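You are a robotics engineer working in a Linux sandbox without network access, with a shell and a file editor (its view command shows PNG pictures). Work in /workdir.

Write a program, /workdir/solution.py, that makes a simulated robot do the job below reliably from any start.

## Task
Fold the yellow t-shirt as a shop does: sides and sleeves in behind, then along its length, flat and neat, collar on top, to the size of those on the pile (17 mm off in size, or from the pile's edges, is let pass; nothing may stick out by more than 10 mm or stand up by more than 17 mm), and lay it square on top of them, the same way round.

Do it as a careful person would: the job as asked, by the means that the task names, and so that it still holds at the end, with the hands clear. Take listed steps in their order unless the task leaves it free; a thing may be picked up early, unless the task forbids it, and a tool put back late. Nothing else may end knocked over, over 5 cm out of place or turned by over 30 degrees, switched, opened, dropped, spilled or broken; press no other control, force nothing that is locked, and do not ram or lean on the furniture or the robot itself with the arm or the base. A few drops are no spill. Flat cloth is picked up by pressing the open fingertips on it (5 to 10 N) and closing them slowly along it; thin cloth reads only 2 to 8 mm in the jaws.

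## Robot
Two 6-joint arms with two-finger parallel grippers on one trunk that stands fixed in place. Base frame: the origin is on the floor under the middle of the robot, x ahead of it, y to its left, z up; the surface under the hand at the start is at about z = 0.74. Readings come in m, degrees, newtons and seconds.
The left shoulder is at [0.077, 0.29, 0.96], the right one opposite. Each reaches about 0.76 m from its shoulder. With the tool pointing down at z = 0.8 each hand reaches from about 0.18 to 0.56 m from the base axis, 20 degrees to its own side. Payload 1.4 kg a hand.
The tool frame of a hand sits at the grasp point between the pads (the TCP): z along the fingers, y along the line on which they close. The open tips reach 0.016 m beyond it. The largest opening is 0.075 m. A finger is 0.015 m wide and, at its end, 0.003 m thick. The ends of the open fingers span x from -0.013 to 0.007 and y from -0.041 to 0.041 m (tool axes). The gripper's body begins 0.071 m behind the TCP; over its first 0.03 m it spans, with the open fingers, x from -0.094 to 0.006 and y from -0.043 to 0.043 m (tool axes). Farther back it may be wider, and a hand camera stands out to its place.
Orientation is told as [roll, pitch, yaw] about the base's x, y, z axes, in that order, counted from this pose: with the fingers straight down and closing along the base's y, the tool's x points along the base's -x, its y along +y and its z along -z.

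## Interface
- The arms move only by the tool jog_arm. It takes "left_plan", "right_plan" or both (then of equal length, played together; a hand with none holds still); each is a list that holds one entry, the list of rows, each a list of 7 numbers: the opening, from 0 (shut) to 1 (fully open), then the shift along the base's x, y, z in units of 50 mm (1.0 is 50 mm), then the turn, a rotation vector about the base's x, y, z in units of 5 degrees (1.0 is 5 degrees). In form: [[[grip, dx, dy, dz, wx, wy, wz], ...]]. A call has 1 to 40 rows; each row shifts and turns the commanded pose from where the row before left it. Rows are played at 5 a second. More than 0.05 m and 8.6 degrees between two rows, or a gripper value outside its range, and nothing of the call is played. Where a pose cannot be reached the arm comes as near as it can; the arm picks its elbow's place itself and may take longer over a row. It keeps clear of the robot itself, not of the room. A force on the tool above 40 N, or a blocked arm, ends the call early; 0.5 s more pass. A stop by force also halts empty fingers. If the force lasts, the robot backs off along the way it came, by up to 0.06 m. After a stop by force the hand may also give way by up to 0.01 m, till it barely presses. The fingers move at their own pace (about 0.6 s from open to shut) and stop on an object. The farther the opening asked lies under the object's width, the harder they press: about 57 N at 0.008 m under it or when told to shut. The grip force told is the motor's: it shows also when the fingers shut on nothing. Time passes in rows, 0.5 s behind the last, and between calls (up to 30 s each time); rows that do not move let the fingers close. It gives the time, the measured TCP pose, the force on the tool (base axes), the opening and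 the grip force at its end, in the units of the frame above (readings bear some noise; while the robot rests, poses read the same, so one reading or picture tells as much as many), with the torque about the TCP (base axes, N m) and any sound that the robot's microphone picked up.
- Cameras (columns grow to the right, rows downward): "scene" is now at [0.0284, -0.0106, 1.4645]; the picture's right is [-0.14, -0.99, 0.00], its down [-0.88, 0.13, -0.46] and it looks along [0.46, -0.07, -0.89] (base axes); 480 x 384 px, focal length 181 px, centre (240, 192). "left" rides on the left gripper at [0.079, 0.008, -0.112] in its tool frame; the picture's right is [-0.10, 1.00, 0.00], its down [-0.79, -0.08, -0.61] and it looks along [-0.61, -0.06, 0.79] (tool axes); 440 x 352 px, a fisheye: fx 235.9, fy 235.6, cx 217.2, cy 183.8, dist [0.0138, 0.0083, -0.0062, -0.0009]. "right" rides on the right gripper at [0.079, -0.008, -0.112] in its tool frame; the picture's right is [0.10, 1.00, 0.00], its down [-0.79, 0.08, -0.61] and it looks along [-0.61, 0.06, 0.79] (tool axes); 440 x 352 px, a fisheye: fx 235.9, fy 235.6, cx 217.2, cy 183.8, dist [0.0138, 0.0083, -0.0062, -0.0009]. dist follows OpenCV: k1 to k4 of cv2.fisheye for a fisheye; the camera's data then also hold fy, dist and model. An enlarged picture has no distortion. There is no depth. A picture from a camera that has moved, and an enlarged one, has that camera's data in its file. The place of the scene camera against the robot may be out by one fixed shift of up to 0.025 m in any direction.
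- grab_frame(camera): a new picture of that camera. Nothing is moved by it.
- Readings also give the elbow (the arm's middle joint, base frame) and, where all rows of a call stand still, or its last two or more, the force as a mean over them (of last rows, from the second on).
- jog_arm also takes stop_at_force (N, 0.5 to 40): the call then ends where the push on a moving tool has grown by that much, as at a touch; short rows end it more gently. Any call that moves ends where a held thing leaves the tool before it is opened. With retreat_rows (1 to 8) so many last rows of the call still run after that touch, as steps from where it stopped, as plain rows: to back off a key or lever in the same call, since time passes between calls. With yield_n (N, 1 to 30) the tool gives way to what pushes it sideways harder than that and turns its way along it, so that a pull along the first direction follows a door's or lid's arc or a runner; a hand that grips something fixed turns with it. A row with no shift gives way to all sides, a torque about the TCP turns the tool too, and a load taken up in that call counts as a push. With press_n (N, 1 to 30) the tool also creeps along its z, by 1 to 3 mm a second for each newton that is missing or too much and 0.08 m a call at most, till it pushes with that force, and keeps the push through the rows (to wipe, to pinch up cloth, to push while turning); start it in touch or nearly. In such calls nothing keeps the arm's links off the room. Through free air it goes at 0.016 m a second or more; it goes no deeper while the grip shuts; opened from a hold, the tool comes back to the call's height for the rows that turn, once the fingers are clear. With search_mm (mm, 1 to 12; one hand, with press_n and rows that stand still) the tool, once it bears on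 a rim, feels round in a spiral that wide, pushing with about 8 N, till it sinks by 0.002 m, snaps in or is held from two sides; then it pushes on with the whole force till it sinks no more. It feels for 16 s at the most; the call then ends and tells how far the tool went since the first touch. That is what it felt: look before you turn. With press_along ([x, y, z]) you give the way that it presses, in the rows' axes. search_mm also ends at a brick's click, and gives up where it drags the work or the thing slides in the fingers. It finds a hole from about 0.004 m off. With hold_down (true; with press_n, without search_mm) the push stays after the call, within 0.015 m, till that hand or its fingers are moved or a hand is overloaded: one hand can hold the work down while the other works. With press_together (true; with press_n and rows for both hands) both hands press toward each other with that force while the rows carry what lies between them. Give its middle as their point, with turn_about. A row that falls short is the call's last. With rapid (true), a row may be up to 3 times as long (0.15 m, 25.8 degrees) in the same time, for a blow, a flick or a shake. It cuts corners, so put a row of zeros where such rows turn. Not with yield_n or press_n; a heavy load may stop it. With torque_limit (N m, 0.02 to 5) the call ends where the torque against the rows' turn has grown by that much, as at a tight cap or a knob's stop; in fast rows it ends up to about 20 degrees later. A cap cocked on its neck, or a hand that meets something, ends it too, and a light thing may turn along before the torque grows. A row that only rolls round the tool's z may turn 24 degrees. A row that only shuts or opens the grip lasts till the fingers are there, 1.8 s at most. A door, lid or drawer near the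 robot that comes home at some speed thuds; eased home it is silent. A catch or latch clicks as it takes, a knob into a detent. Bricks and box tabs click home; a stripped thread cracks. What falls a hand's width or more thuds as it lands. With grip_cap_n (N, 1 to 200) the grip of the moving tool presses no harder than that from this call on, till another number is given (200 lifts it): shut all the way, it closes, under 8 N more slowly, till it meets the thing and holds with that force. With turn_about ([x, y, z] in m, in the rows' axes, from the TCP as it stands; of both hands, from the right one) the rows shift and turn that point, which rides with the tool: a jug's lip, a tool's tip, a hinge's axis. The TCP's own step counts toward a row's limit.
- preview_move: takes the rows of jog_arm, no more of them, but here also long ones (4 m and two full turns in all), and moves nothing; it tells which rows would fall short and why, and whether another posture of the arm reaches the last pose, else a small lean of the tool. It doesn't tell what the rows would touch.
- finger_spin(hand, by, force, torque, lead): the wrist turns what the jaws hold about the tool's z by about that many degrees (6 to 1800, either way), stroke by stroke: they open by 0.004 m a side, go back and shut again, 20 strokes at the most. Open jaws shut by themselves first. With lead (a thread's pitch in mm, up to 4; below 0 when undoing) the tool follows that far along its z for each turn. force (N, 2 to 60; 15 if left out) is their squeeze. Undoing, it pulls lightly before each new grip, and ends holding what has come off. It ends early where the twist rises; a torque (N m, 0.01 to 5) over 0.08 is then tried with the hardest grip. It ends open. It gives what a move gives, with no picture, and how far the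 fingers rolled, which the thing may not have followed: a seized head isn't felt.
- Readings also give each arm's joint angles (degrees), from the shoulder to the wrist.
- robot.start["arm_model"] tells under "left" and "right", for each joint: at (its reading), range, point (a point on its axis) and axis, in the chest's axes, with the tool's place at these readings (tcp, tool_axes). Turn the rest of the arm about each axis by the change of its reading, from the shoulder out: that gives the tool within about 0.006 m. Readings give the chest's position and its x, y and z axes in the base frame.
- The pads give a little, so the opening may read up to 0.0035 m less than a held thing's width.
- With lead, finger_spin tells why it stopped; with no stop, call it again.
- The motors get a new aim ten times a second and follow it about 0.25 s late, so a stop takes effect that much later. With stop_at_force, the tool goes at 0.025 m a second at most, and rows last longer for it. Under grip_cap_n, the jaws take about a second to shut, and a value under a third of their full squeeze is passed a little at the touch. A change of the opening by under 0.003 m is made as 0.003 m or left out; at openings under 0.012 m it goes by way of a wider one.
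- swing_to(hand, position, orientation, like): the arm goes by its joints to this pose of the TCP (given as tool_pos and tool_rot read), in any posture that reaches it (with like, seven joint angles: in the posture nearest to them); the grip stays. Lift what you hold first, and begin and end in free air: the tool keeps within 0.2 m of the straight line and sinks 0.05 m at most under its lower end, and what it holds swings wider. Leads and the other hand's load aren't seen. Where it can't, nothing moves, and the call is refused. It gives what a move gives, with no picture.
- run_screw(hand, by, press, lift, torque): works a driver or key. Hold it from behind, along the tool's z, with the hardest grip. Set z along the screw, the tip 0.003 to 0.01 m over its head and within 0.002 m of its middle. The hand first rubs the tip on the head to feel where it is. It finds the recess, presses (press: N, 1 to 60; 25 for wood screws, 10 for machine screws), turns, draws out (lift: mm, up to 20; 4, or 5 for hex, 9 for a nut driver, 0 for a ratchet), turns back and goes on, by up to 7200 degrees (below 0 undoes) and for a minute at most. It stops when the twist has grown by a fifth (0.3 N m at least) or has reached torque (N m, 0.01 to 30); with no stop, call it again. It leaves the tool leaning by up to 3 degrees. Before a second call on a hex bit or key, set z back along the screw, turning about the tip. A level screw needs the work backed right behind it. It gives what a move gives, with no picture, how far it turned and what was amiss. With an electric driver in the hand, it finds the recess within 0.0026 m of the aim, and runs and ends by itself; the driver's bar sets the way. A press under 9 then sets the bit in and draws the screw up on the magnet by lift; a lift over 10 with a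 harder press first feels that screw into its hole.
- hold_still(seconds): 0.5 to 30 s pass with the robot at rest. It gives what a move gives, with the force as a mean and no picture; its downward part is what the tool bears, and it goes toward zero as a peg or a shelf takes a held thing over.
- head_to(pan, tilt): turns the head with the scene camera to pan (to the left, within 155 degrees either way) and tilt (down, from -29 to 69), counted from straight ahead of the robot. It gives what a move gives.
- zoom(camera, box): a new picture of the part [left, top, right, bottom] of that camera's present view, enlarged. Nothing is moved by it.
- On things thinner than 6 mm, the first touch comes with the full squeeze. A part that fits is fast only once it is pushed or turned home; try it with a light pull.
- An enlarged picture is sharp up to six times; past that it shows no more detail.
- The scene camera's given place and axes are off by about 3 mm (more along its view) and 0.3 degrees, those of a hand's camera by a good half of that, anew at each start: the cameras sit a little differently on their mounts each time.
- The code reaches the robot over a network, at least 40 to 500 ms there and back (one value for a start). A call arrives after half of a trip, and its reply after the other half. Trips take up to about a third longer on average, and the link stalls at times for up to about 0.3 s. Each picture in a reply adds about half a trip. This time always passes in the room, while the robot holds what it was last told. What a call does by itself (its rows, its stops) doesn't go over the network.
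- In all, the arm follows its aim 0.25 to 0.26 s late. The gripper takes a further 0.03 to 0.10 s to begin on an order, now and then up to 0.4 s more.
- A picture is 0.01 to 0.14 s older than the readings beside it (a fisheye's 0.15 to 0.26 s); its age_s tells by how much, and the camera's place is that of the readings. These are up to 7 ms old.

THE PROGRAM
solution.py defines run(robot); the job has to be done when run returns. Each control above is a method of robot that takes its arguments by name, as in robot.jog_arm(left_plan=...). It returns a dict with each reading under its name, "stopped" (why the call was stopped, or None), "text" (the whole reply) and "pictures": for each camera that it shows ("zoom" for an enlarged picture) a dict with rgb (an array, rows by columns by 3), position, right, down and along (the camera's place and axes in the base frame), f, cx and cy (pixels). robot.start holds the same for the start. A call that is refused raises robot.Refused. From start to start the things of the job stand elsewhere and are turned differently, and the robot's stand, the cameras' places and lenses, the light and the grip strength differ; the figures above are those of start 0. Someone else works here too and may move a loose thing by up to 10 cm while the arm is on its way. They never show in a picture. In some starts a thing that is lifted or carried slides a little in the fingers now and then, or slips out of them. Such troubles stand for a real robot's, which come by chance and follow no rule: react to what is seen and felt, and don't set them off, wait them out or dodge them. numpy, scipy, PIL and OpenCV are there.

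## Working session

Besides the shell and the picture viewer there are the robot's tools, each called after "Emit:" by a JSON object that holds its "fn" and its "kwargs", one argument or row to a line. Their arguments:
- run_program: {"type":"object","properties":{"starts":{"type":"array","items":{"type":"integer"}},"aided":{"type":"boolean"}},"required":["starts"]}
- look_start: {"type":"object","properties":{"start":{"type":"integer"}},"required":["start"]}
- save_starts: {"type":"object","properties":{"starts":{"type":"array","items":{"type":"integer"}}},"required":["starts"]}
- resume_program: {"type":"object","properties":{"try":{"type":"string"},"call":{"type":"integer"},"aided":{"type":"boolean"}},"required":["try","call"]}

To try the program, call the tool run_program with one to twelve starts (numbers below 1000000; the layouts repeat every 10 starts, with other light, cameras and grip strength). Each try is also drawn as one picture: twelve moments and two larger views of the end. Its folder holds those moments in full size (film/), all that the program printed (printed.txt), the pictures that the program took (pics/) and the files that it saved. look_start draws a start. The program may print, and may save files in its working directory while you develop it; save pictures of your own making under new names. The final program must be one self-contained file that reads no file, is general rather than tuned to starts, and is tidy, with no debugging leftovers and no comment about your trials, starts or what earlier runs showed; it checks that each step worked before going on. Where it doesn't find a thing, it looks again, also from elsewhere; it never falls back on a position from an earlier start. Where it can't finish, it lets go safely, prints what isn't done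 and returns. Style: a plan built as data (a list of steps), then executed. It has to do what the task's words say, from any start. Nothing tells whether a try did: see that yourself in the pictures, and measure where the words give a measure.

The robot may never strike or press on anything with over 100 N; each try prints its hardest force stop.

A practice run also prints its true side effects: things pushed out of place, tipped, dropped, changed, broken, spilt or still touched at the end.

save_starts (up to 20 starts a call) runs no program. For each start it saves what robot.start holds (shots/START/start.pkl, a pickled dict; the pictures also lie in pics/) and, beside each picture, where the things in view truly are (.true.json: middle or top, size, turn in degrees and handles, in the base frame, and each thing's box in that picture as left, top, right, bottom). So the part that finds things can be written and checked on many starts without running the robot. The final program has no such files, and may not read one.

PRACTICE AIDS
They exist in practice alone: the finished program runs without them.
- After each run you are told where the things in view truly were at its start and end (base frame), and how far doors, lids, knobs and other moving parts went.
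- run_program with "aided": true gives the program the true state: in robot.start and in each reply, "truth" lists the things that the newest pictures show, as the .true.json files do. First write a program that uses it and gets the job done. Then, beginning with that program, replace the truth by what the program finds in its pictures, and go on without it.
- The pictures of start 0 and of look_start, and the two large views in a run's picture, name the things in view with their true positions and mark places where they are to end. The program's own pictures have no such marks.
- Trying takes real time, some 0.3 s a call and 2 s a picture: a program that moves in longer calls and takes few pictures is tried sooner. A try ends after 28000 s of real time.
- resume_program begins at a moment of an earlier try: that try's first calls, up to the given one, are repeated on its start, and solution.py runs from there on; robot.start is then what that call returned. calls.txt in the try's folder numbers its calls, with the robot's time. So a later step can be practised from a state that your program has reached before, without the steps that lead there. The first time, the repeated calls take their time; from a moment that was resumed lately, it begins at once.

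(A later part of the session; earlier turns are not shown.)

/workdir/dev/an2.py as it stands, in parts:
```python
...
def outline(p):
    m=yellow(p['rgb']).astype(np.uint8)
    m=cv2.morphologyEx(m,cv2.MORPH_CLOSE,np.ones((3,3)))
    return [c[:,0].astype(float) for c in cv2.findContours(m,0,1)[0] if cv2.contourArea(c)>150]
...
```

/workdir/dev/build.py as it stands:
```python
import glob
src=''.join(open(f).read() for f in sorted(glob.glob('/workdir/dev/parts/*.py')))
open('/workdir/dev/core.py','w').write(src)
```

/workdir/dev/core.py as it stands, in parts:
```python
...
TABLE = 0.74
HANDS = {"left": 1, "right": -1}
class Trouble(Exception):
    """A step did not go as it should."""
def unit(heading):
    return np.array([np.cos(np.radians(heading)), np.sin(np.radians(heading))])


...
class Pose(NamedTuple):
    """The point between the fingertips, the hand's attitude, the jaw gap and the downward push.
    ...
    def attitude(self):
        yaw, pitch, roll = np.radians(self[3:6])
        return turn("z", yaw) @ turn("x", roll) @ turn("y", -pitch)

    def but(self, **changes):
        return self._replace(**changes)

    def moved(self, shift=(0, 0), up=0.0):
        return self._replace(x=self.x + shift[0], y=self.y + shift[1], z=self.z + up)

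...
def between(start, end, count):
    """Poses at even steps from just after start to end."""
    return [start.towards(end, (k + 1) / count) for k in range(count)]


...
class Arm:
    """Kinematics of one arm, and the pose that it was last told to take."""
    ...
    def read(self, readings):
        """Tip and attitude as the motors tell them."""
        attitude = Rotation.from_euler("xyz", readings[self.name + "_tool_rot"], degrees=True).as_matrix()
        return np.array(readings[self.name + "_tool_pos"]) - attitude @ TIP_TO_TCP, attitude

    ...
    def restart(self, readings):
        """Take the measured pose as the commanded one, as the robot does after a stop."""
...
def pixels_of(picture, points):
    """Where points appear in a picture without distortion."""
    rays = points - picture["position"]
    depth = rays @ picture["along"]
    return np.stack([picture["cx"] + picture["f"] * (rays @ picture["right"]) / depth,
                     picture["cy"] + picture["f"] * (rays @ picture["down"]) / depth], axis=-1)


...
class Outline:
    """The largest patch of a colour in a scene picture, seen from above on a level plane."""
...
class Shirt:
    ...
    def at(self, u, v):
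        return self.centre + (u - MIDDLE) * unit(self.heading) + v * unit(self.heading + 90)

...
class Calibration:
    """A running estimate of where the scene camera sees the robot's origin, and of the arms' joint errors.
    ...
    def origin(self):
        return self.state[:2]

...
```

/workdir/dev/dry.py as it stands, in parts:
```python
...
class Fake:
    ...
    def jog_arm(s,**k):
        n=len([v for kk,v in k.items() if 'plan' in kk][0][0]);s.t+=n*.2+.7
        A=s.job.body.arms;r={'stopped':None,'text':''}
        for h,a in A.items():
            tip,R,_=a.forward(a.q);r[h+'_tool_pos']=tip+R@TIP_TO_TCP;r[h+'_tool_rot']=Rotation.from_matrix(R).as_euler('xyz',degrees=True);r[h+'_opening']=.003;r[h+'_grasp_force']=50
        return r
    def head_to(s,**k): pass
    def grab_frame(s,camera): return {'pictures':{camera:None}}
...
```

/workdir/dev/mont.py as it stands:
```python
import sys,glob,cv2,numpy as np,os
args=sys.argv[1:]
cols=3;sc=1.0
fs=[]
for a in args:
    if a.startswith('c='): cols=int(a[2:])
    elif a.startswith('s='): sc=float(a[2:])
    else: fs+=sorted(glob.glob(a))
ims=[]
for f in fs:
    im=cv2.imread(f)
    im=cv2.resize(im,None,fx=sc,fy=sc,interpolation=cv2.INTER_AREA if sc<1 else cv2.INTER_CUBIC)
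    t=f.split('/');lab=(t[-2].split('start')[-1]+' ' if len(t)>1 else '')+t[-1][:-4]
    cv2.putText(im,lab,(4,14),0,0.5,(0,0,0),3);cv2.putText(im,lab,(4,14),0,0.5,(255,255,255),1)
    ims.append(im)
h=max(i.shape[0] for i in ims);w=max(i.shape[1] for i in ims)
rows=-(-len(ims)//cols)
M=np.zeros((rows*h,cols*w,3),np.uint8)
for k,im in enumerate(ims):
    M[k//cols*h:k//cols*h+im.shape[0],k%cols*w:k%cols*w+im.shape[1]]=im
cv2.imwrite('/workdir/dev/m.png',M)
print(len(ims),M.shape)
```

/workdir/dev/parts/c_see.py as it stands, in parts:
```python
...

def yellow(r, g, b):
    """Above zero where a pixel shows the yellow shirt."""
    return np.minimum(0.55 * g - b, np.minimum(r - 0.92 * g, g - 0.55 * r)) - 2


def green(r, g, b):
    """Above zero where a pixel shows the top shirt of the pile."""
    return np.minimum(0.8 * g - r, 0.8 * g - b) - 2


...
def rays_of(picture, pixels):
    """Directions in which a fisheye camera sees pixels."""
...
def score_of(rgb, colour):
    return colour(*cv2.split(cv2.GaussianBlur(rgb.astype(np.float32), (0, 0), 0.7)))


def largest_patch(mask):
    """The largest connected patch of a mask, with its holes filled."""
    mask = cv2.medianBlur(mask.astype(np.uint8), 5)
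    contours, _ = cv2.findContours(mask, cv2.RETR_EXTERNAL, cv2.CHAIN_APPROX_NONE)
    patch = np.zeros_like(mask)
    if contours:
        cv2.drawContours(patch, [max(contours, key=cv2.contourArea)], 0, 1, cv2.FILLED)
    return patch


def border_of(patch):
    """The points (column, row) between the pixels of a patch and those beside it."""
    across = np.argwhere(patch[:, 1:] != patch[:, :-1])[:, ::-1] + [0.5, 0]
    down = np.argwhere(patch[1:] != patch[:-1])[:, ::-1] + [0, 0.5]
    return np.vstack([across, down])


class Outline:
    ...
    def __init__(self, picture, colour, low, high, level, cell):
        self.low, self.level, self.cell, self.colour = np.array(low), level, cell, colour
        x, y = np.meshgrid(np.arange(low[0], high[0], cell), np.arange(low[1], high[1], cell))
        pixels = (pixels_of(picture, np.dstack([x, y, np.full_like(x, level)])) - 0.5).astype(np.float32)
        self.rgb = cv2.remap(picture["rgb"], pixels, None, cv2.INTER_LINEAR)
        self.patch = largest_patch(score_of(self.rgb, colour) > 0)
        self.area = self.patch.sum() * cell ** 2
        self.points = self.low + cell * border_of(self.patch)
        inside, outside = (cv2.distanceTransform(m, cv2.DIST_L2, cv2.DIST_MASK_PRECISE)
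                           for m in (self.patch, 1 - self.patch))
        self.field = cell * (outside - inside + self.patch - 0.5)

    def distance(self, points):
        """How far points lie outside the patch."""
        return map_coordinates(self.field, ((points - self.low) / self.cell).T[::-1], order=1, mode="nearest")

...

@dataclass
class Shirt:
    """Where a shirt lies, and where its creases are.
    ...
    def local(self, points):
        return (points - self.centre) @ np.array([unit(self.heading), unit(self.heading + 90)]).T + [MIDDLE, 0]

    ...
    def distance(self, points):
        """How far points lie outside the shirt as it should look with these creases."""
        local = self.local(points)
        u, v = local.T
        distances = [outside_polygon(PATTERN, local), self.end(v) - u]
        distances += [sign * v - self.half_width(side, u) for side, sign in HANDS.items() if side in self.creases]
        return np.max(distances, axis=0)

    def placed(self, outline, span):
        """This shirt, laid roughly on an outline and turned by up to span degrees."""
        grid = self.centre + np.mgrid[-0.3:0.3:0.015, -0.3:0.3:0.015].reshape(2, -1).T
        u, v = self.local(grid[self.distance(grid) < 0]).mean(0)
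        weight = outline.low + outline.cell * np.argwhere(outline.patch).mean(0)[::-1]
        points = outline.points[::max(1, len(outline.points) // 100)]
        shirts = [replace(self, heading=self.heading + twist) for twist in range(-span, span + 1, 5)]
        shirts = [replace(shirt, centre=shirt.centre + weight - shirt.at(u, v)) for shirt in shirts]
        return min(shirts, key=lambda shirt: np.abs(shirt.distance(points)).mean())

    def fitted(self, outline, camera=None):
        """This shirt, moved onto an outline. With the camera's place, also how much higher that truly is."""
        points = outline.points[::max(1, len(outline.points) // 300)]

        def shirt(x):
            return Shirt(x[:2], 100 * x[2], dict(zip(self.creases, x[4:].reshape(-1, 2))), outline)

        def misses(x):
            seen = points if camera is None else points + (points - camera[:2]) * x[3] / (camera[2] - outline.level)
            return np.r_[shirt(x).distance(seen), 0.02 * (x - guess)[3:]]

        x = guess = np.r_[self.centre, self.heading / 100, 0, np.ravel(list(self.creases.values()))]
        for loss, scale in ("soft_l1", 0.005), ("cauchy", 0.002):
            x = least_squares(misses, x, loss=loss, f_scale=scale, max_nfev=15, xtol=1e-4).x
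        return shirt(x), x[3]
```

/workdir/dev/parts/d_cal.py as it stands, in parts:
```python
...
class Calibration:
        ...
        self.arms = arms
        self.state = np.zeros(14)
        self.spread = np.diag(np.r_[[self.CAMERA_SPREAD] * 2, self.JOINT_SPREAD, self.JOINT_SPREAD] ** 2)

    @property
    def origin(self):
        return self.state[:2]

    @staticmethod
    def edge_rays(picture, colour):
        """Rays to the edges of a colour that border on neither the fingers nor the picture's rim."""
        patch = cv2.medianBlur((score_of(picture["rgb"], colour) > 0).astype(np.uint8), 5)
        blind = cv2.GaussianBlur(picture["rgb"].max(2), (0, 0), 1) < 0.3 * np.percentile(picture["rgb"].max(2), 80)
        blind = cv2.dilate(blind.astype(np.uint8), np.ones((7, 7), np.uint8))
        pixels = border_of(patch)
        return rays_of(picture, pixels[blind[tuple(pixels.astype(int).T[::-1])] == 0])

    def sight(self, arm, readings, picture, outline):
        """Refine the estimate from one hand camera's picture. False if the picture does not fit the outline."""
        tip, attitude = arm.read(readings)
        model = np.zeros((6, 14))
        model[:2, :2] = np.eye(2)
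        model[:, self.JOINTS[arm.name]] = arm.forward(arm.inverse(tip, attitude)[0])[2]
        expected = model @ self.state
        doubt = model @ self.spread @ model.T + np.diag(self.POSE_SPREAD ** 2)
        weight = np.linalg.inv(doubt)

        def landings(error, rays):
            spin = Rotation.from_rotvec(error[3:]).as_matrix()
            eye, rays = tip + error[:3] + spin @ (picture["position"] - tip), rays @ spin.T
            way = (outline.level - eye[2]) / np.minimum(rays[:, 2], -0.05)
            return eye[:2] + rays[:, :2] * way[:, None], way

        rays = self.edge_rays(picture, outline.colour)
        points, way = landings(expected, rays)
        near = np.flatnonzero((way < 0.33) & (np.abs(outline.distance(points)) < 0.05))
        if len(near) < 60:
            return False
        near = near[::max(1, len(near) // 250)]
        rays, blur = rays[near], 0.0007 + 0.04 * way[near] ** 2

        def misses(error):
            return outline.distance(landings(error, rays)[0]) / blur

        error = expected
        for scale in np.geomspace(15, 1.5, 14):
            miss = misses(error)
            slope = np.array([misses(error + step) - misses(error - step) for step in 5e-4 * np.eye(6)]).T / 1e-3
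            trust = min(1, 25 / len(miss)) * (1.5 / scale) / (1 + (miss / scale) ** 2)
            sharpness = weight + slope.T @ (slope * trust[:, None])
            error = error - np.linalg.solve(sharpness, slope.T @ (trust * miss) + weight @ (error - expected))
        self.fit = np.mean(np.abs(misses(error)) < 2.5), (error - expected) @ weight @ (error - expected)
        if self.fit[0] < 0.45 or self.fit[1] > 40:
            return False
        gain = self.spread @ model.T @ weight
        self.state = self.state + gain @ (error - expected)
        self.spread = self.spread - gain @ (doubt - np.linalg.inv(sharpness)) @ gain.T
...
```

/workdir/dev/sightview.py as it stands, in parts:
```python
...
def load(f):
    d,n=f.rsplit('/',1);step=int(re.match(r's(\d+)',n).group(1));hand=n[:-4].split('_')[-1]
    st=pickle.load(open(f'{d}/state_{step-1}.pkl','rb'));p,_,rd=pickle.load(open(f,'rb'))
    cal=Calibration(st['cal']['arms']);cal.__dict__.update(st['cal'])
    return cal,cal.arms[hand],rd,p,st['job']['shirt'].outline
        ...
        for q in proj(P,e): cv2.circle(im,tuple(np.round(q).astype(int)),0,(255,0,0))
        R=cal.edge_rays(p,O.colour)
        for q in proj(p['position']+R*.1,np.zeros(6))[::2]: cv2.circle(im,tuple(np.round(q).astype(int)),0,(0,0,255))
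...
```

```bash
cd /workdir && python dev/ortho.py c=4 s=1.3 g=0 'runs/027_start1000/s6_056_zoom.pkl' 'runs/027_start1000/s9_083_zoom.pkl' 'runs/027_start1000/s10_*_zoom.pkl' 'runs/027_start1000/s0_008_zoom.pkl' 'runs/027_start1002/s6_*_zoom.pkl' 'runs/027_start1002/s9_*_zoom.pkl' 'runs/027_start1002/s10_*_zoom.pkl' 'runs/027_start1003/s9_*_zoom.pkl'; python - <<'E'
import pickle
p,t,_=pickle.load(open('/workdir/runs/027_start1000/s10_088_zoom.pkl','rb'))
for x in t: print(x)
E
```

```text
(834, 1668, 3)
{'name': 'yellow t-shirt', 'centre': [0.448, -0.42, 0.804], 'corners': [[0.33, -0.375, 0.813], [0.391, -0.539, 0.803], [0.57, -0.467, 0.802], [0.518, -0.3, 0.8]], 'top_z': 0.828, 'own_corners': [[0.54, -0.328, 0.801], [0.566, -0.443, 0.796], [0.513, -0.444, 0.8], [0.475, -0.357, 0.803]], 'lies_open': 0.27, 'neck': [0.539, -0.373, 0.795]}
{'name': 'folded green t-shirt', 'centre': [0.478, -0.414, 0.78], 'size': [0.189, 0.229, 0.021], 'yaw': -70.0, 'tilt': 0, 'foot_top_z': [0.77, 0.791]}
{'name': 'folded blue t-shirt', 'centre': [0.487, -0.404, 0.759], 'size': [0.189, 0.229, 0.021], 'yaw': -73.0, 'tilt': 0, 'foot_top_z': [0.747, 0.771]}
{'name': 'linen board', 'centre': [0.482, -0.407, 0.744], 'size': [0.22, 0.26, 0.009], 'yaw': -72.0, 'tilt': 0, 'foot_top_z': [0.74, 0.749]}
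```

View /workdir/dev/m.png

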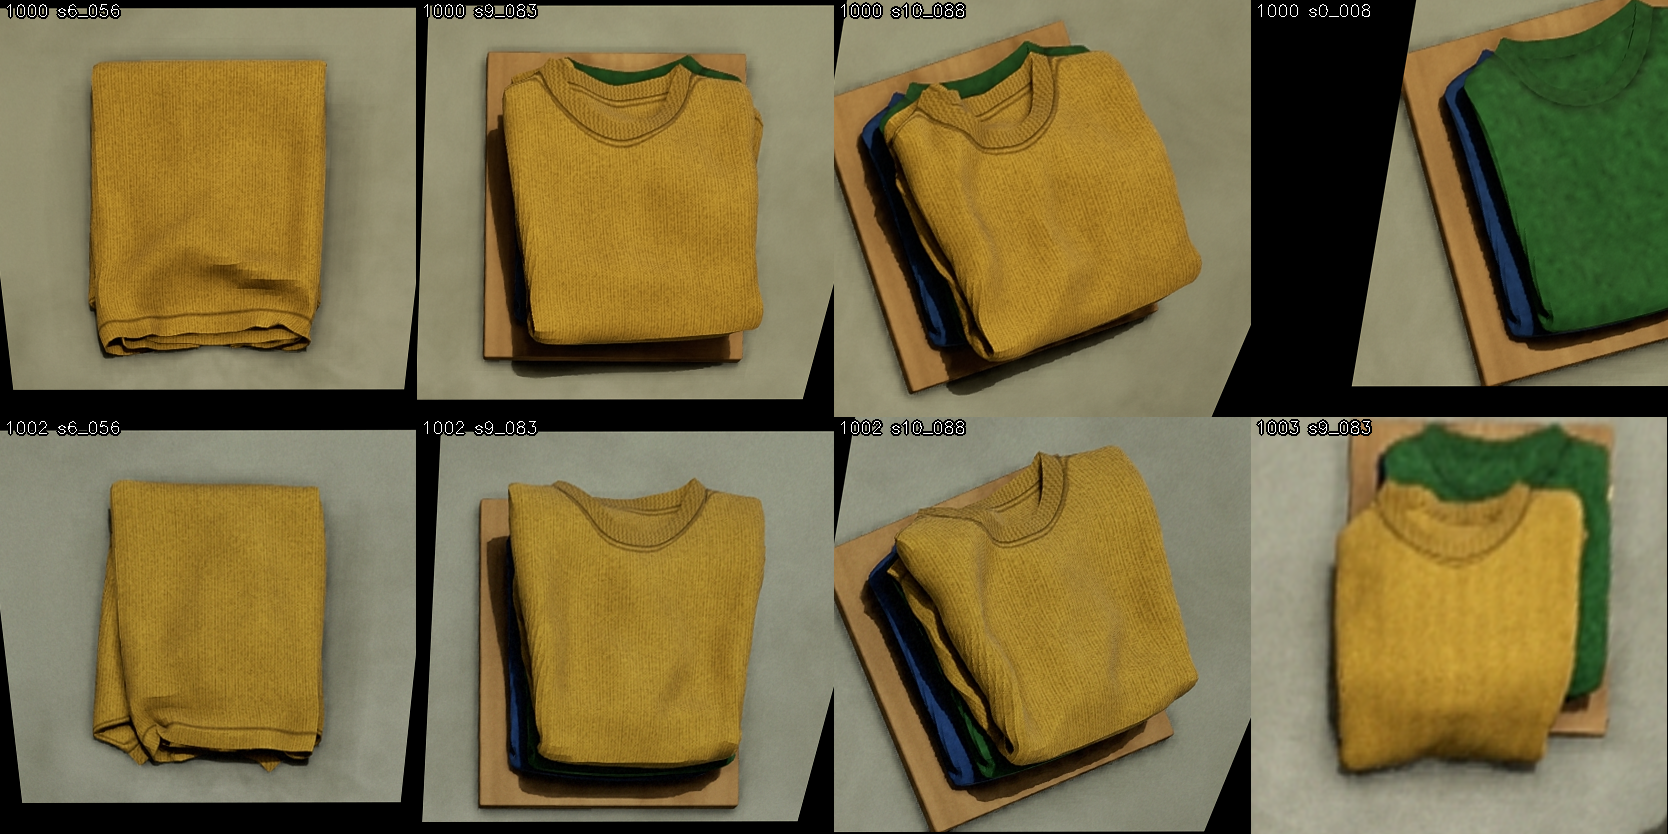

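```bash
cd /workdir && python dev/mont.py c=3 s=1.2 runs/027_start1000/s2_024_zoom.png runs/027_start1000/s4_040_zoom.png runs/027_start1000/s5_047_zoom.png runs/027_start1000/s5_042_left.png runs/027_start1000/s5_043_right.png runs/027_start1000/s6_049_left.png; grep -h " shirt c" runs/027_start100[0-9]/log.txt | awk '{print $1,$NF}' | sort -n | tr '\n' ';'
```

```text
6 (922, 1728, 3)
6 0.748;6 0.748;6 0.748;6 0.748;6 0.748;6 0.748;6 0.749;6 0.749;6 0.749;6 0.749;15 0.747;15 0.748;15 0.748;15 0.748;15 0.748;15 0.749;15 0.749;15 0.754;15 0.765;15 0.768;24 0.765;24 0.769;24 0.769;24 0.77;24 0.771;24 0.772;24 0.772;24 0.772;24 0.773;25 0.77;31 0.765;31 0.769;31 0.769;31 0.769;31 0.77;31 0.771;31 0.771;31 0.772;31 0.773;32 0.77;40 0.769;40 0.771;40 0.771;40 0.775;40 0.776;40 0.776;40 0.776;41 0.769;47 0.769;47 0.771;47 0.771;47 0.776;47 0.776;47 0.776;47 0.777;48 0.769;56 0.776;56 0.777;56 0.779;57 0.775;58 0.778;62 0.776;62 0.776;62 0.779;63 0.774;64 0.776;72 0.776;72 0.776;72 0.779;73 0.774;74 0.776;83 0.826;83 0.828;88 0.828;88 0.832;
```

View /workdir/dev/m.png

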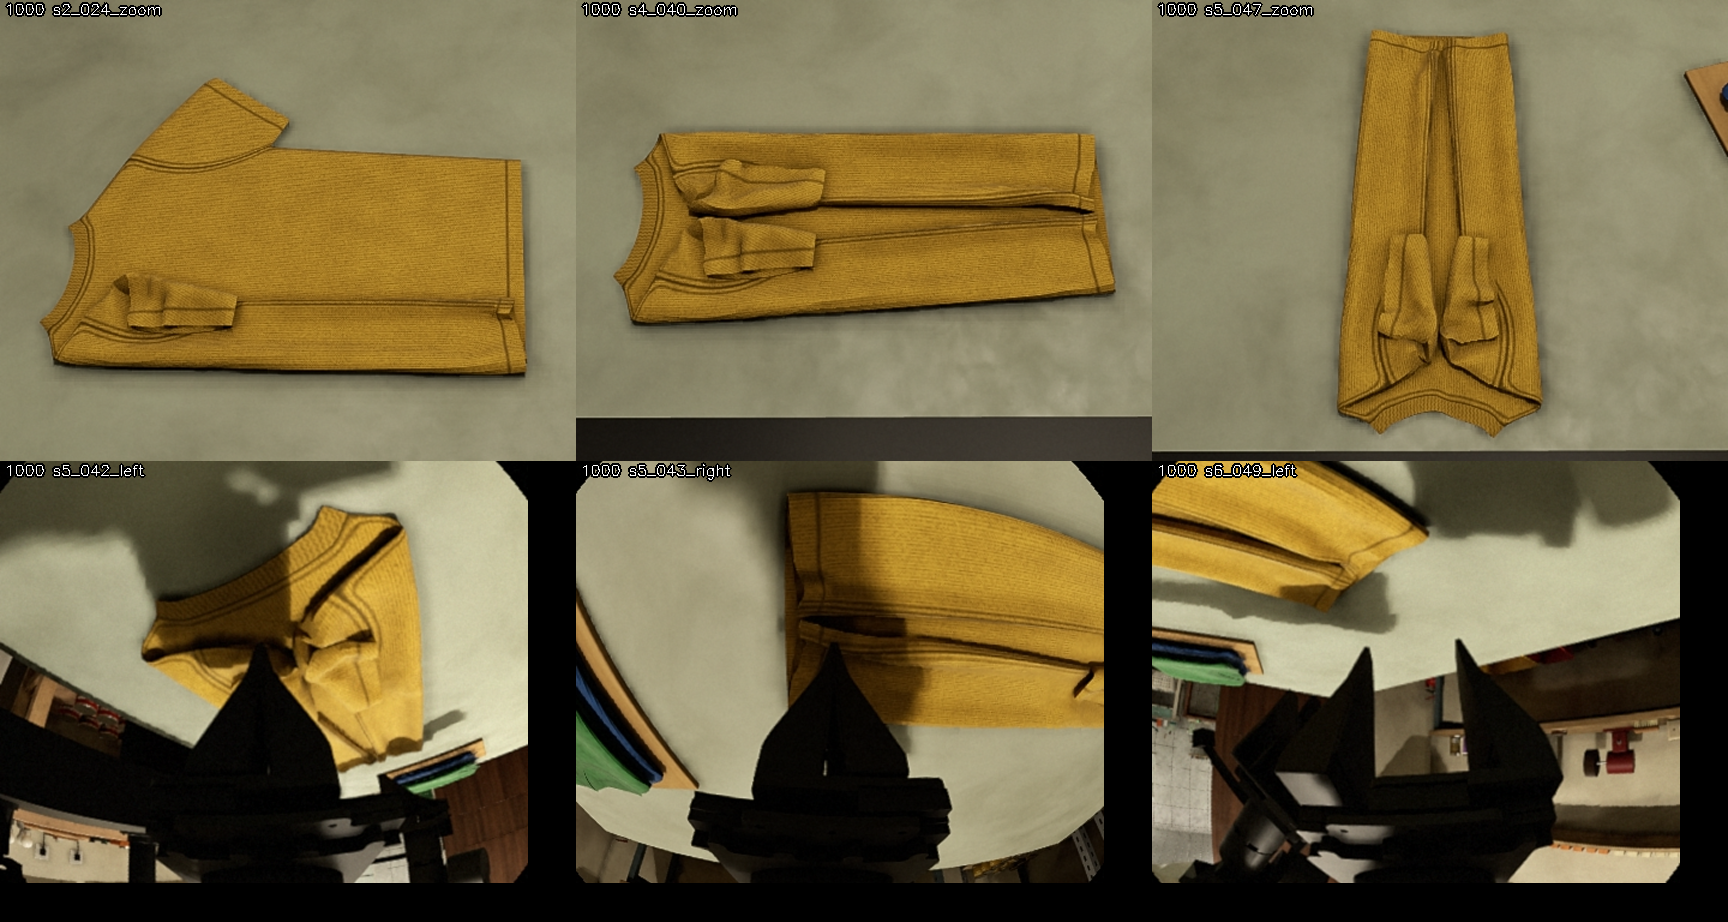

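```bash
cd /workdir && for i in 0 1 2 3 4 5 6 7 8 9; do grep -E "^ +(6|15) shirt" runs/027_start100$i/log.txt | cut -c1-110 | tr '\n' '|'; echo; done; python dev/fitview.py c=3 s=0.9 w=.6 h=.6 runs/027_start1005/state_1.pkl runs/027_start1008/state_1.pkl runs/027_start1009/state_1.pkl
```

```text
    6 shirt c=[527.8 -24.5] h=0.9 ax=0.9  W=333 L=452 res=0.7 out=3.6 in=-1.7 top 0.748|   15 shirt c=[478.9  79.6] h=85.8 ax=85.8  W=333 L=452 res=1.1 out=3.6 in=-3.5 top 0.748|
    6 shirt c=[513.3  35.5] h=-16.5 ax=-16.5  W=333 L=452 res=0.7 out=3.1 in=-2.4 top 0.749|   15 shirt c=[459.1  72.8] h=93.5 ax=93.5  W=333 L=452 res=1.8 out=3.4 in=-6.3 top 0.749|
    6 shirt c=[524.6  48.5] h=-20.2 ax=-20.2  W=333 L=452 res=0.7 out=2.7 in=-2.0 top 0.749|   15 shirt c=[475.   72.3] h=90.7 ax=90.7  W=333 L=452 res=2.5 out=3.8 in=-8.4 top 0.754|
    6 shirt c=[505.7 127.1] h=3.0 ax=3.0  W=333 L=452 res=0.7 out=2.7 in=-2.4 top 0.748|   15 shirt c=[469.5  69. ] h=93.8 ax=93.8  W=333 L=452 res=1.9 out=3.7 in=-6.9 top 0.748|
    6 shirt c=[490.3  -4. ] h=7.7 ax=7.7  W=333 L=452 res=0.6 out=2.6 in=-2.2 top 0.748|   15 shirt c=[463.  74.] h=92.6 ax=92.6  W=333 L=452 res=1.1 out=2.5 in=-3.6 top 0.747|
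    6 shirt c=[454.1  43.4] h=-23.8 ax=-23.8  W=333 L=452 res=0.6 out=3.2 in=-1.8 top 0.748|   15 shirt c=[464.9  73.5] h=91.6 ax=91.6  W=333 L=452 res=8.7 out=27.9 in=-44.0 top 0.765|
    6 shirt c=[476.8  54.8] h=8.3 ax=8.3  W=333 L=452 res=0.7 out=2.4 in=-2.1 top 0.748|   15 shirt c=[473.2  72.3] h=94.0 ax=94.0  W=333 L=452 res=1.5 out=2.6 in=-6.8 top 0.748|
    6 shirt c=[496.7  52.4] h=-4.0 ax=-4.0  W=333 L=452 res=0.8 out=2.9 in=-2.2 top 0.749|   15 shirt c=[468.9  67.3] h=93.4 ax=93.4  W=333 L=452 res=1.7 out=4.4 in=-6.7 top 0.749|
    6 shirt c=[517.6  28.4] h=-19.3 ax=-19.3  W=333 L=452 res=0.7 out=3.2 in=-1.9 top 0.748|   15 shirt c=[459.6  57.6] h=88.1 ax=88.1  W=333 L=452 res=10.5 out=19.8 in=-36.1 top 0.768|
    6 shirt c=[537.9  56.9] h=23.3 ax=23.3  W=333 L=452 res=0.6 out=2.9 in=-2.3 top 0.749|   15 shirt c=[472.2  67.8] h=93.4 ax=93.4  W=333 L=452 res=1.5 out=4.0 in=-3.9 top 0.748|
(540, 1620, 3)
```

View /workdir/dev/m.png

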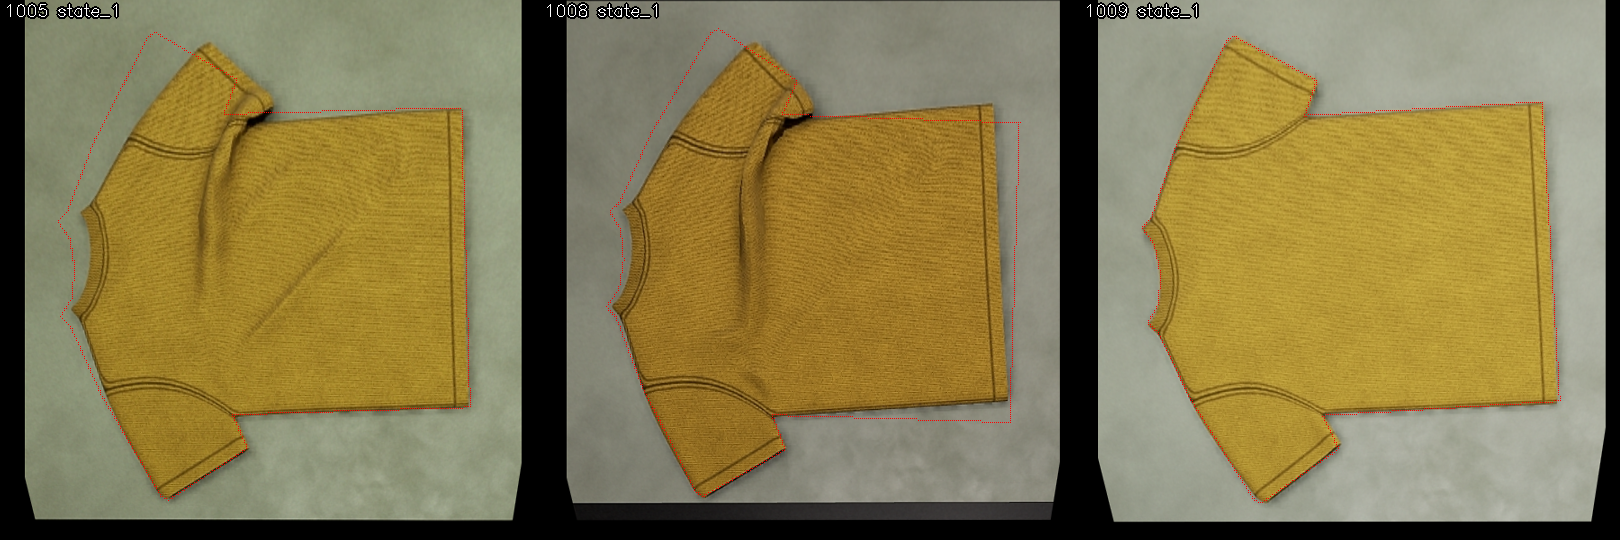

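```bash
cd /workdir && python - <<'E'
import sys,glob,pickle;sys.path.insert(0,'dev')
from core import *
np.set_printoptions(precision=2,suppress=True,linewidth=200)
def samp(p,pts):
    px=pixels_of(p,pts).astype(int);h,w=p['rgb'].shape[:2]
    ok=(px[:,0]>=0)&(px[:,0]<w)&(px[:,1]>=0)&(px[:,1]<h)
    return cv2.GaussianBlur(p['rgb'],(0,0),1)[px[ok,1],px[ok,0]].astype(float)
for i in range(10):
    d=f'runs/027_start100{i}'
    st=pickle.load(open(d+'/state_0.pkl','rb'));S,P=st['job']['shirt'],st['job']['pile']
    c=S.outline.rgb[S.outline.field<-0.01].astype(float)
    g=P.outline.rgb[P.outline.field<-0.01].astype(float)
    t=S.outline.rgb[(S.outline.field>0.01)&(S.outline.field<0.02)].astype(float)
    f=sorted(glob.glob(d+'/s0_*zoom.pkl'))[-1];p,_,_=pickle.load(open(f,'rb'))
    im=cv2.GaussianBlur(p['rgb'],(0,0),1.5).reshape(-1,3).astype(float)
    b=im[(im[:,0]>1.25*im[:,1])&(im[:,0]>70)]
    def s(c): return f"{np.median(c,0).astype(int)} b/g {np.percentile(c[:,2]/(c[:,1]+1e-3),[2,50,98])} g/r {np.percentile(c[:,1]/(c[:,0]+1e-3),[2,50,98])}"
    print(i,'Y',s(c),'| B',s(b),'| T',np.median(t,0).astype(int),'| G',np.median(g,0).astype(int))
E
```

```text
0 Y [166 124  37] b/g [0.21 0.3  0.36] g/r [0.71 0.75 0.77] | B [158 117  62] b/g [0.42 0.53 0.58] g/r [0.68 0.74 0.77] | T [145 141 111] | G [43 87 37]
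1 Y [195 161  56] b/g [0.24 0.35 0.41] g/r [0.78 0.82 0.85] | B [127  99  54] b/g [0.41 0.54 0.59] g/r [0.71 0.78 0.8 ] | T [173 177 150] | G [ 58 118  56]
2 Y [156 122  40] b/g [0.23 0.33 0.39] g/r [0.75 0.78 0.81] | B [149 115  67] b/g [0.49 0.58 0.61] g/r [0.73 0.77 0.8 ] | T [134 136 117] | G [42 88 43]
3 Y [178 138  46] b/g [0.26 0.33 0.38] g/r [0.74 0.77 0.79] | B [172 131  77] b/g [0.48 0.59 0.63] g/r [0.71 0.76 0.79] | T [154 152 131] | G [49 99 48]
4 Y [208 173  64] b/g [0.31 0.37 0.41] g/r [0.8  0.83 0.85] | B [120  92  51] b/g [0.44 0.56 0.61] g/r [0.7  0.77 0.8 ] | T [189 189 167] | G [ 67 130  66]
5 Y [162 132  41] b/g [0.21 0.31 0.38] g/r [0.77 0.81 0.84] | B [148 116  64] b/g [0.44 0.54 0.57] g/r [0.74 0.79 0.8 ] | T [141 147 119] | G [43 95 42]
6 Y [199 178  71] b/g [0.35 0.4  0.43] g/r [0.87 0.89 0.91] | B [78 61 33] b/g [0.5  0.54 0.58] g/r [0.77 0.79 0.8 ] | T [180 193 185] | G [ 64 136  77]
7 Y [168 134  44] b/g [0.18 0.33 0.42] g/r [0.75 0.79 0.82] | B [158 123  72] b/g [0.48 0.58 0.62] g/r [0.73 0.78 0.8 ] | T [147 150 131] | G [46 96 47]
8 Y [156 118  39] b/g [0.18 0.33 0.42] g/r [0.71 0.76 0.78] | B [149 112  67] b/g [0.51 0.6  0.64] g/r [0.71 0.75 0.78] | T [133 133 118] | G [39 83 41]
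9 Y [183 153  56] b/g [0.29 0.37 0.42] g/r [0.8  0.84 0.85] | B [108  84  47] b/g [0.46 0.56 0.62] g/r [0.73 0.78 0.8 ] | T [164 167 151] | G [ 57 114  60]
```

```bash
cd /workdir && cp -r dev/parts dev/parts_027 && python - <<'E'
import re
def sub(f,a,b):
    s=open(f).read();assert s.count(a)==1,(f,a,s.count(a));open(f,'w').write(s.replace(a,b))
f='dev/parts/c_see.py'
sub(f,'''def yellow(r, g, b):
    """Above zero where a pixel shows the yellow shirt."""
    return np.minimum(0.55 * g - b, np.minimum(r - 0.92 * g, g - 0.55 * r)) - 2
''','''def yellow(r, g, b):
    """Above zero where a pixel shows the yellow shirt; it pales in bright light."""
    return np.minimum((0.55 + 0.0015 * np.maximum(g - 140, 0)) * g - b, np.minimum(r - 0.92 * g, g - 0.55 * r)) - 2


def deep_yellow(r, g, b):
    """Like yellow, but strict enough to leave out the wooden board under the pile."""
    return np.minimum(yellow(r, g, b), yellow(r, g, b + 0.1 * g))
''')
sub(f,'''def largest_patch(mask):
    """The largest connected patch of a mask, with its holes filled."""
    mask = cv2.medianBlur(mask.astype(np.uint8), 5)
    contours, _ = cv2.findContours(mask, cv2.RETR_EXTERNAL, cv2.CHAIN_APPROX_NONE)
    patch = np.zeros_like(mask)
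    if contours:
        cv2.drawContours(patch, [max(contours, key=cv2.contourArea)], 0, 1, cv2.FILLED)
    return patch
''','''def largest_patches(mask, count=1):
    """The largest connected patches of a mask, with their holes filled."""
    mask = cv2.medianBlur(mask.astype(np.uint8), 5)
    contours, _ = cv2.findContours(mask, cv2.RETR_EXTERNAL, cv2.CHAIN_APPROX_NONE)
    patches = np.zeros_like(mask)
    for contour in sorted(contours, key=cv2.contourArea)[-count:]:
        cv2.drawContours(patches, [contour], 0, 1, cv2.FILLED)
    return patches
''')
sub(f,'largest_patch(score_of','largest_patches(score_of')
sub(f,'''    def placed(self, outline, span):
        """This shirt, laid roughly on an outline and turned by up to span degrees."""
        grid = self.centre + np.mgrid[-0.3:0.3:0.015, -0.3:0.3:0.015].reshape(2, -1).T
        u, v = self.local(grid[self.distance(grid) < 0]).mean(0)
''','''    def samples(self):
        """Points of the shirt, one for each square centimetre."""
        grid = self.centre + np.mgrid[-0.36:0.36:0.01, -0.36:0.36:0.01].reshape(2, -1).T
        return grid[self.distance(grid) < 0]

    def misfit(self):
        """How far the outline that was seen lies from the one that these creases give, on average."""
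        return np.abs(self.distance(self.outline.points)).mean()

    def placed(self, outline, span):
        """This shirt, laid roughly on an outline and turned by up to span degrees."""
        u, v = self.local(self.samples()).mean(0)
''')
s=open(f).read()
s=s[:s.index('    def fitted(self')]+'''    def fitted(self, outline, camera=None):
        """This shirt, moved onto an outline. With the camera's place, also how much higher that truly is."""
        points = outline.points[::max(1, len(outline.points) // 300)]

        def shirt(x):
            return Shirt(x[:2], 100 * x[2], dict(zip(self.creases, x[4:].reshape(-1, 2))), outline)

        def misses(x):
            seen = points if camera is None else points + (points - camera[:2]) * x[3] / (camera[2] - outline.level)
            return np.r_[shirt(x).distance(seen), 0.02 * (x - guess)[3:]]

        guess = np.r_[self.centre, self.heading / 100, 0, np.ravel(list(self.creases.values()))]
        best = best_fit(misses, guess)
        return shirt(best), best[3]

    def followed(self, outline, beyond):
        """This shirt, moved as a whole onto the part of an outline that lies beyond some u."""
        points = outline.points[self.local(outline.points)[:, 0] > beyond]
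        if len(points) < 200:
            raise Trouble("too little of the shirt is to be seen")

        def shirt(x):
            return replace(self, centre=x[:2], heading=100 * x[2], outline=outline)

        return shirt(best_fit(lambda x: shirt(x).distance(points[::5]), np.r_[self.centre, self.heading / 100]))


'''
s=s.replace('''@dataclass
class Shirt:''','''def best_fit(misses, guess):
    """The values near a guess that make most misses small."""
    for loss, scale in ("soft_l1", 0.005), ("cauchy", 0.002):
        guess = least_squares(misses, guess, loss=loss, f_scale=scale, max_nfev=15, xtol=1e-4).x
    return guess


@dataclass
class Shirt:''')
open(f,'w').write(s)

f='dev/parts/d_cal.py'
s=open(f).read()
a=s.index('    @staticmethod\n    def edge_rays');b=s.index('    def sight(self')
s=s[:a]+'''    @staticmethod
    def edge_rays(picture, colour, tip, attitude):
        """Rays to the edges of a colour that border on neither the fingers nor the picture's rim."""
        pixels = border_of(largest_patches(score_of(picture["rgb"], colour) > 0, 3))
        rays = rays_of(picture, pixels)
        light = picture["rgb"].max(2)
        dark = (cv2.GaussianBlur(light, (0, 0), 1) < 0.3 * np.percentile(light, 80)).astype(np.uint8)
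        by_dark = cv2.dilate(dark, np.ones((7, 7), np.uint8))[tuple(pixels.astype(int).T[::-1])] > 0
        by_fingers = rays @ np.cross(tip - 0.01 * attitude[:, 2] - picture["position"], attitude[:, 1]) > 0
        by_rim = rays @ picture["along"] < 0.5
        return rays[~(by_dark & (by_fingers | by_rim))]

'''+s[b:]
s=s.replace('rays = self.edge_rays(picture, outline.colour)','rays = self.edge_rays(picture, outline.colour, tip, attitude)')
s=s.replace('''        rays, blur = rays[near], 0.0007 + 0.04 * way[near] ** 2

        def misses(error):
            return outline.distance(landings(error, rays)[0]) / blur
''','''        rays, blur = rays[near], 0.0007 + 0.04 * way[near] ** 2
        rounding = np.clip(outline.level - TABLE, 0, 0.012)
        run = rays[:, :2] / np.minimum(rays[:, 2:], -0.3)

        def misses(error):
            """A slanting ray grazes a rounded edge, and so lands farther out."""
            points = landings(error, rays)[0]
            slant = (outline.distance(points + 0.004 * run) - outline.distance(points - 0.004 * run)) / 0.008
            return (outline.distance(points) - rounding * (np.hypot(1, slant) - 1)) / blur
''')
open(f,'w').write(s)
E
python dev/build.py; sed -i 's/R=cal.edge_rays(p,O.colour)/R=cal.edge_rays(p,O.colour,tip,att)/' dev/sightview.py; python dev/sightview.py 'runs/027_start100[679]/s6_*_left.pkl' 'runs/027_start100[679]/s6_*_right.pkl' 'runs/027_start1004/s9_*_left.pkl' 'runs/027_start1004/s9_*_right.pkl' 'runs/027_start1000/s9_*_right.pkl'
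```

```text
27_start1006/s6_049_left.pkl True [1.  3.6]
27_start1007/s6_049_left.pkl False [ 0.9 87.9]
27_start1009/s6_049_left.pkl True [1.  2.9]
27_start1004/s9_076_left.pkl True [0.9 5. ]
7_start1000/s9_075_right.pkl True [0.7 2.9]
```

View /workdir/dev/m.png

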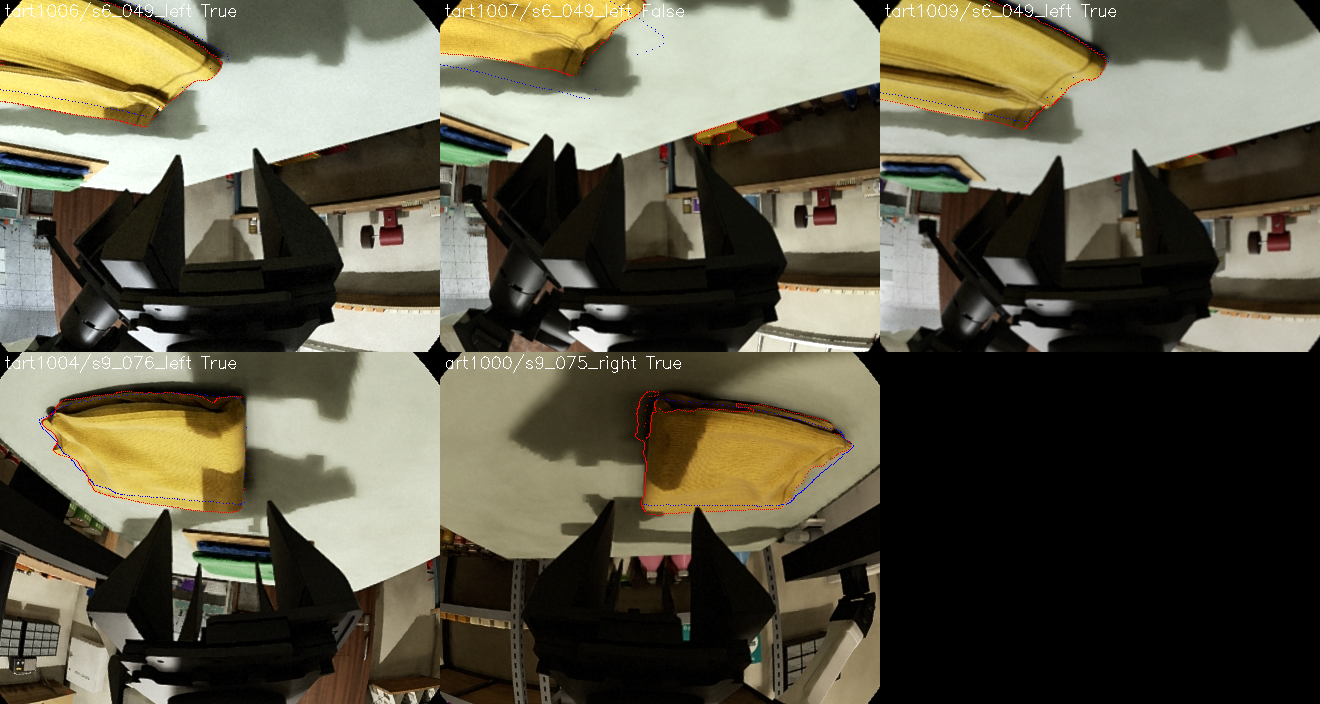

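```bash
cd /workdir && python - <<'E'
def sub(f,a,b):
    s=open(f).read();assert s.count(a)==1,(f,a,s.count(a));open(f,'w').write(s.replace(a,b))
f='dev/parts/c_see.py'
sub(f,"(0.55 + 0.0015 * np.maximum(g - 140, 0)) * g - b","(0.34 + 0.0015 * np.maximum(g, 75)) * g - b")
sub(f,"return np.minimum(yellow(r, g, b), yellow(r, g, b + 0.1 * g))","return yellow(r, g, b + 0.08 * g)")
E
cat > dev/parts/e_body.py <<'E'
# ---------------------------------------------------------------------------------------------
# The robot

class Body:
    """The robot's moves and looks."""
    VIEWS = (0, 58), (-20, 58), (20, 58), (0, 45)
    TABLE_TOP = (0.12, -0.68), (0.95, 0.62)

    def __init__(self, robot):
        self.robot, self.readings = robot, robot.start
        self.arms = {name: Arm(name, robot.start) for name in HANDS}
        self.calibration = Calibration(self.arms)
        self.camera_rise = 0.0
        self.view = None
        self.wary = True        # whether a thing may have been moved since the scene camera saw it

    def pose(self, hand):
        return self.arms[hand].pose

    def tip(self, hand):
        return self.arms[hand].tip(self.readings)

    def holds(self, hand):
        """Whether there is cloth in a hand's shut jaws."""
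        if self.readings[hand + "_grasp_force"] < 8:
            self.readings = self.robot.hold_still(seconds=0.5)
        return self.readings[hand + "_opening"] > 0.0008

    def place(self, x, y):
        """A place given from the robot's origin."""
        return self.calibration.origin + [x, y]

    def rows(self, waypoints):
        """The jog rows that lead the hands through their waypoints together; each leg takes one row or more."""
        paths = {hand: [] for hand in waypoints}
        for leg in zip(*waypoints.values()):
            ends = dict(zip(waypoints, leg))
            starts = {hand: path[-1] if path else self.pose(hand) for hand, path in paths.items()}
            changes = [np.subtract(ends[hand], starts[hand]) for hand in ends]
            count = int(max(max(np.linalg.norm(c[:3]) / 0.045, np.linalg.norm(c[3:6]) / 7.5) for c in changes)) + 1
            for hand, path in paths.items():
                path += between(starts[hand], ends[hand], count)
        plans = {hand: [] for hand in waypoints}
        for poses in zip(*paths.values()):
            rows = {hand: self.arms[hand].row(pose) for hand, pose in zip(paths, poses)}
            parts = int(max(max(np.linalg.norm(r[1:4]) / 0.98, np.linalg.norm(r[4:]) / 1.7) for r in rows.values())) + 1
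            for hand, row in rows.items():
                plans[hand] += [[float(row[0]), *map(float, row[1:] / parts)]] * parts
        return plans

    def move(self, waypoints):
        try:
            plans = self.rows(waypoints)
            for first in range(0, max(map(len, plans.values())), 40):
                self.readings = self.robot.jog_arm(
                    **{hand + "_plan": [plan[first:first + 40]] for hand, plan in plans.items()})
                if self.readings["stopped"] or "out of reach" in self.readings["text"]:
                    raise Trouble(f"a move ended early ({self.readings['stopped'] or 'out of reach'})")
        except (Trouble, self.robot.Refused) as trouble:
            for hand in waypoints:
                self.arms[hand].restart(self.readings)
            raise Trouble(trouble) from None

    def park(self):
        """Take both hands up and out to the sides, where they hide nothing."""
        waypoints = {}
        for hand, sign in HANDS.items():
            now, rest = self.pose(hand), Pose(0.2, 0.52 * sign, 0.92)
            if np.linalg.norm(now.xy - rest.xy) > 0.01:
                raised = now.but(z=max(now.z, 0.86), push=0)
                waypoints[hand] = [raised, raised.but(x=max(now.x, 0.32), z=max(now.z, 0.88), roll=0), rest]
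        if waypoints:
            self.move(waypoints)

    def hover(self, poses, outline, height):
        """Bring the hands to rest over their poses and sight the outline from there."""
        self.move({hand: [pose.but(z=0.88, push=0), *[pose.but(push=0).moved(up=height)] * 3] for hand, pose in poses.items()})
        for hand in poses:
            arm = self.arms[hand]
            if np.linalg.norm(self.tip(hand) - arm.pose[:3]) > 0.012:
                arm.restart(self.readings)
            if outline:
                picture = self.robot.grab_frame(camera=hand)["pictures"][hand]
                if not self.calibration.sight(arm, self.readings, picture, outline) and self.wary:
                    raise Trouble(f"the {hand} hand does not find the shirt where it was seen")

    def scene(self, reply, name):
        picture = reply["pictures"][name]
        return {**picture, "position": np.add(picture["position"], [0, 0, self.camera_rise])}

    def close_up(self, colour, level, points):
        """An enlarged scene picture round some points, and the outline of a colour in it."""
        low, high = points.min(0), points.max(0)
        corners = [[x, y, level] for x in (low[0], high[0]) for y in (low[1], high[1])]
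        pixels = pixels_of(self.wide, np.array(corners))
        box = np.r_[pixels.min(0) - 12, pixels.max(0) + 12].clip(0, [480, 384] * 2)
        picture = self.scene(self.robot.zoom(camera="scene", box=box.tolist()), "zoom")
        return picture, Outline(picture, colour, low - 0.07, high + 0.07, level, 0.001)

    def survey(self, colour, level):
        """A close-up of the largest patch of a colour on the table, with the hands out of the way."""
        self.park()
        for view in self.VIEWS:
            if view != self.view:
                self.robot.head_to(pan=view[0], tilt=view[1])
                self.view = view
            self.wide = self.scene(self.robot.grab_frame(camera="scene"), "scene")
            rough = Outline(self.wide, colour, *self.TABLE_TOP, level, 0.004)
            if rough.area > 0.015:
                return self.close_up(colour, level, rough.points)
        raise Trouble(f"nothing {colour.__name__.replace('_', ' ')} is to be seen on the table")


E
python - <<'E'
import sys,glob,pickle;sys.path.insert(0,'/workdir/dev')
import build
from core import *
np.set_printoptions(precision=1,suppress=True,linewidth=200)
# pile fit against the truth, relative to the flat shirt's fit
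for i in range(10):
    d=f'/workdir/runs/027_start100{i}'
    st=pickle.load(open(d+'/state_0.pkl','rb'));S,P=st['job']['shirt'],st['job']['pile']
    fs=sorted(glob.glob(d+'/s0_*zoom.pkl'));T={t['name']:t for f in fs for t in pickle.load(open(f,'rb'))[1]}
    y=T['yellow t-shirt'];C=np.array(y['own_corners'])[:,:2];off=S.at(0,0)-(C[0]+C[1])/2;off2=S.at(.4345,0)-np.array(y['neck'][:2])
    off=(off+off2)/2
    def rep(P,T):
        g=T['folded green t-shirt'];h=g['yaw']+90;e=P.middle-off-g['centre'][:2]
        return f"along {e@unit(h)*1000:5.1f} across {e@unit(h+90)*1000:5.1f} turn {P.axis-h:4.1f} W {P.width*1000:.0f} L {P.length*1000:.0f}"
    out=f"{i} off {off*1000} home: "+rep(P,T)
    try:
        st=pickle.load(open(d+'/state_8.pkl','rb'));T={t['name']:t for t in pickle.load(open(sorted(glob.glob(d+'/s8_*zoom.pkl'))[1],'rb'))[1]}
        out+=' | fetched: '+rep(st['job']['pile'],T)+f" origin {st['cal']['state'][:2]*1000}"
    except Exception as e: pass
    print(out)
E
```

```text
0 off [-16.   -2.9] home: along  -0.0 across  -1.8 turn  1.3 W 178 L 223 | fetched: along  -2.1 across   0.3 turn  1.4 W 176 L 221 origin [-15.6  -3.7]
1 off [ -6.1 -11.2] home: along  -0.8 across  -2.2 turn  1.1 W 177 L 223 | fetched: along  -3.2 across  -2.0 turn  1.2 W 177 L 221 origin [  3.1 -14.9]
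2 off [  4.9 -14.5] home: along   1.4 across  -3.5 turn  1.2 W 179 L 224 | fetched: along  -0.9 across  -0.0 turn  0.9 W 177 L 224 origin [ -1.7 -16.7]
3 off [14.3  3.9] home: along  -4.1 across  -0.8 turn  0.4 W 176 L 223 | fetched: along  -3.7 across  -1.0 turn  0.7 W 176 L 222 origin [16.4 -1.1]
4 off [ -1.1 -13.2] home: along  -3.5 across  -2.4 turn  0.9 W 178 L 225 | fetched: along  -3.4 across  -0.7 turn  0.8 W 177 L 224 origin [  3.5 -13.1]
5 off [-5.4 -9.5] home: along  -3.8 across   0.2 turn  0.8 W 176 L 222
6 off [ 9.4 15.1] home: along  -2.4 across  -3.4 turn  0.6 W 177 L 225
7 off [21.2 -3. ] home: along  -5.3 across  -0.3 turn  1.6 W 174 L 223
8 off [ 10.1 -14.7] home: along  -1.9 across  -1.5 turn  0.1 W 178 L 222
9 off [-5.3  7.4] home: along  -0.5 across  -3.7 turn  1.0 W 180 L 224
```

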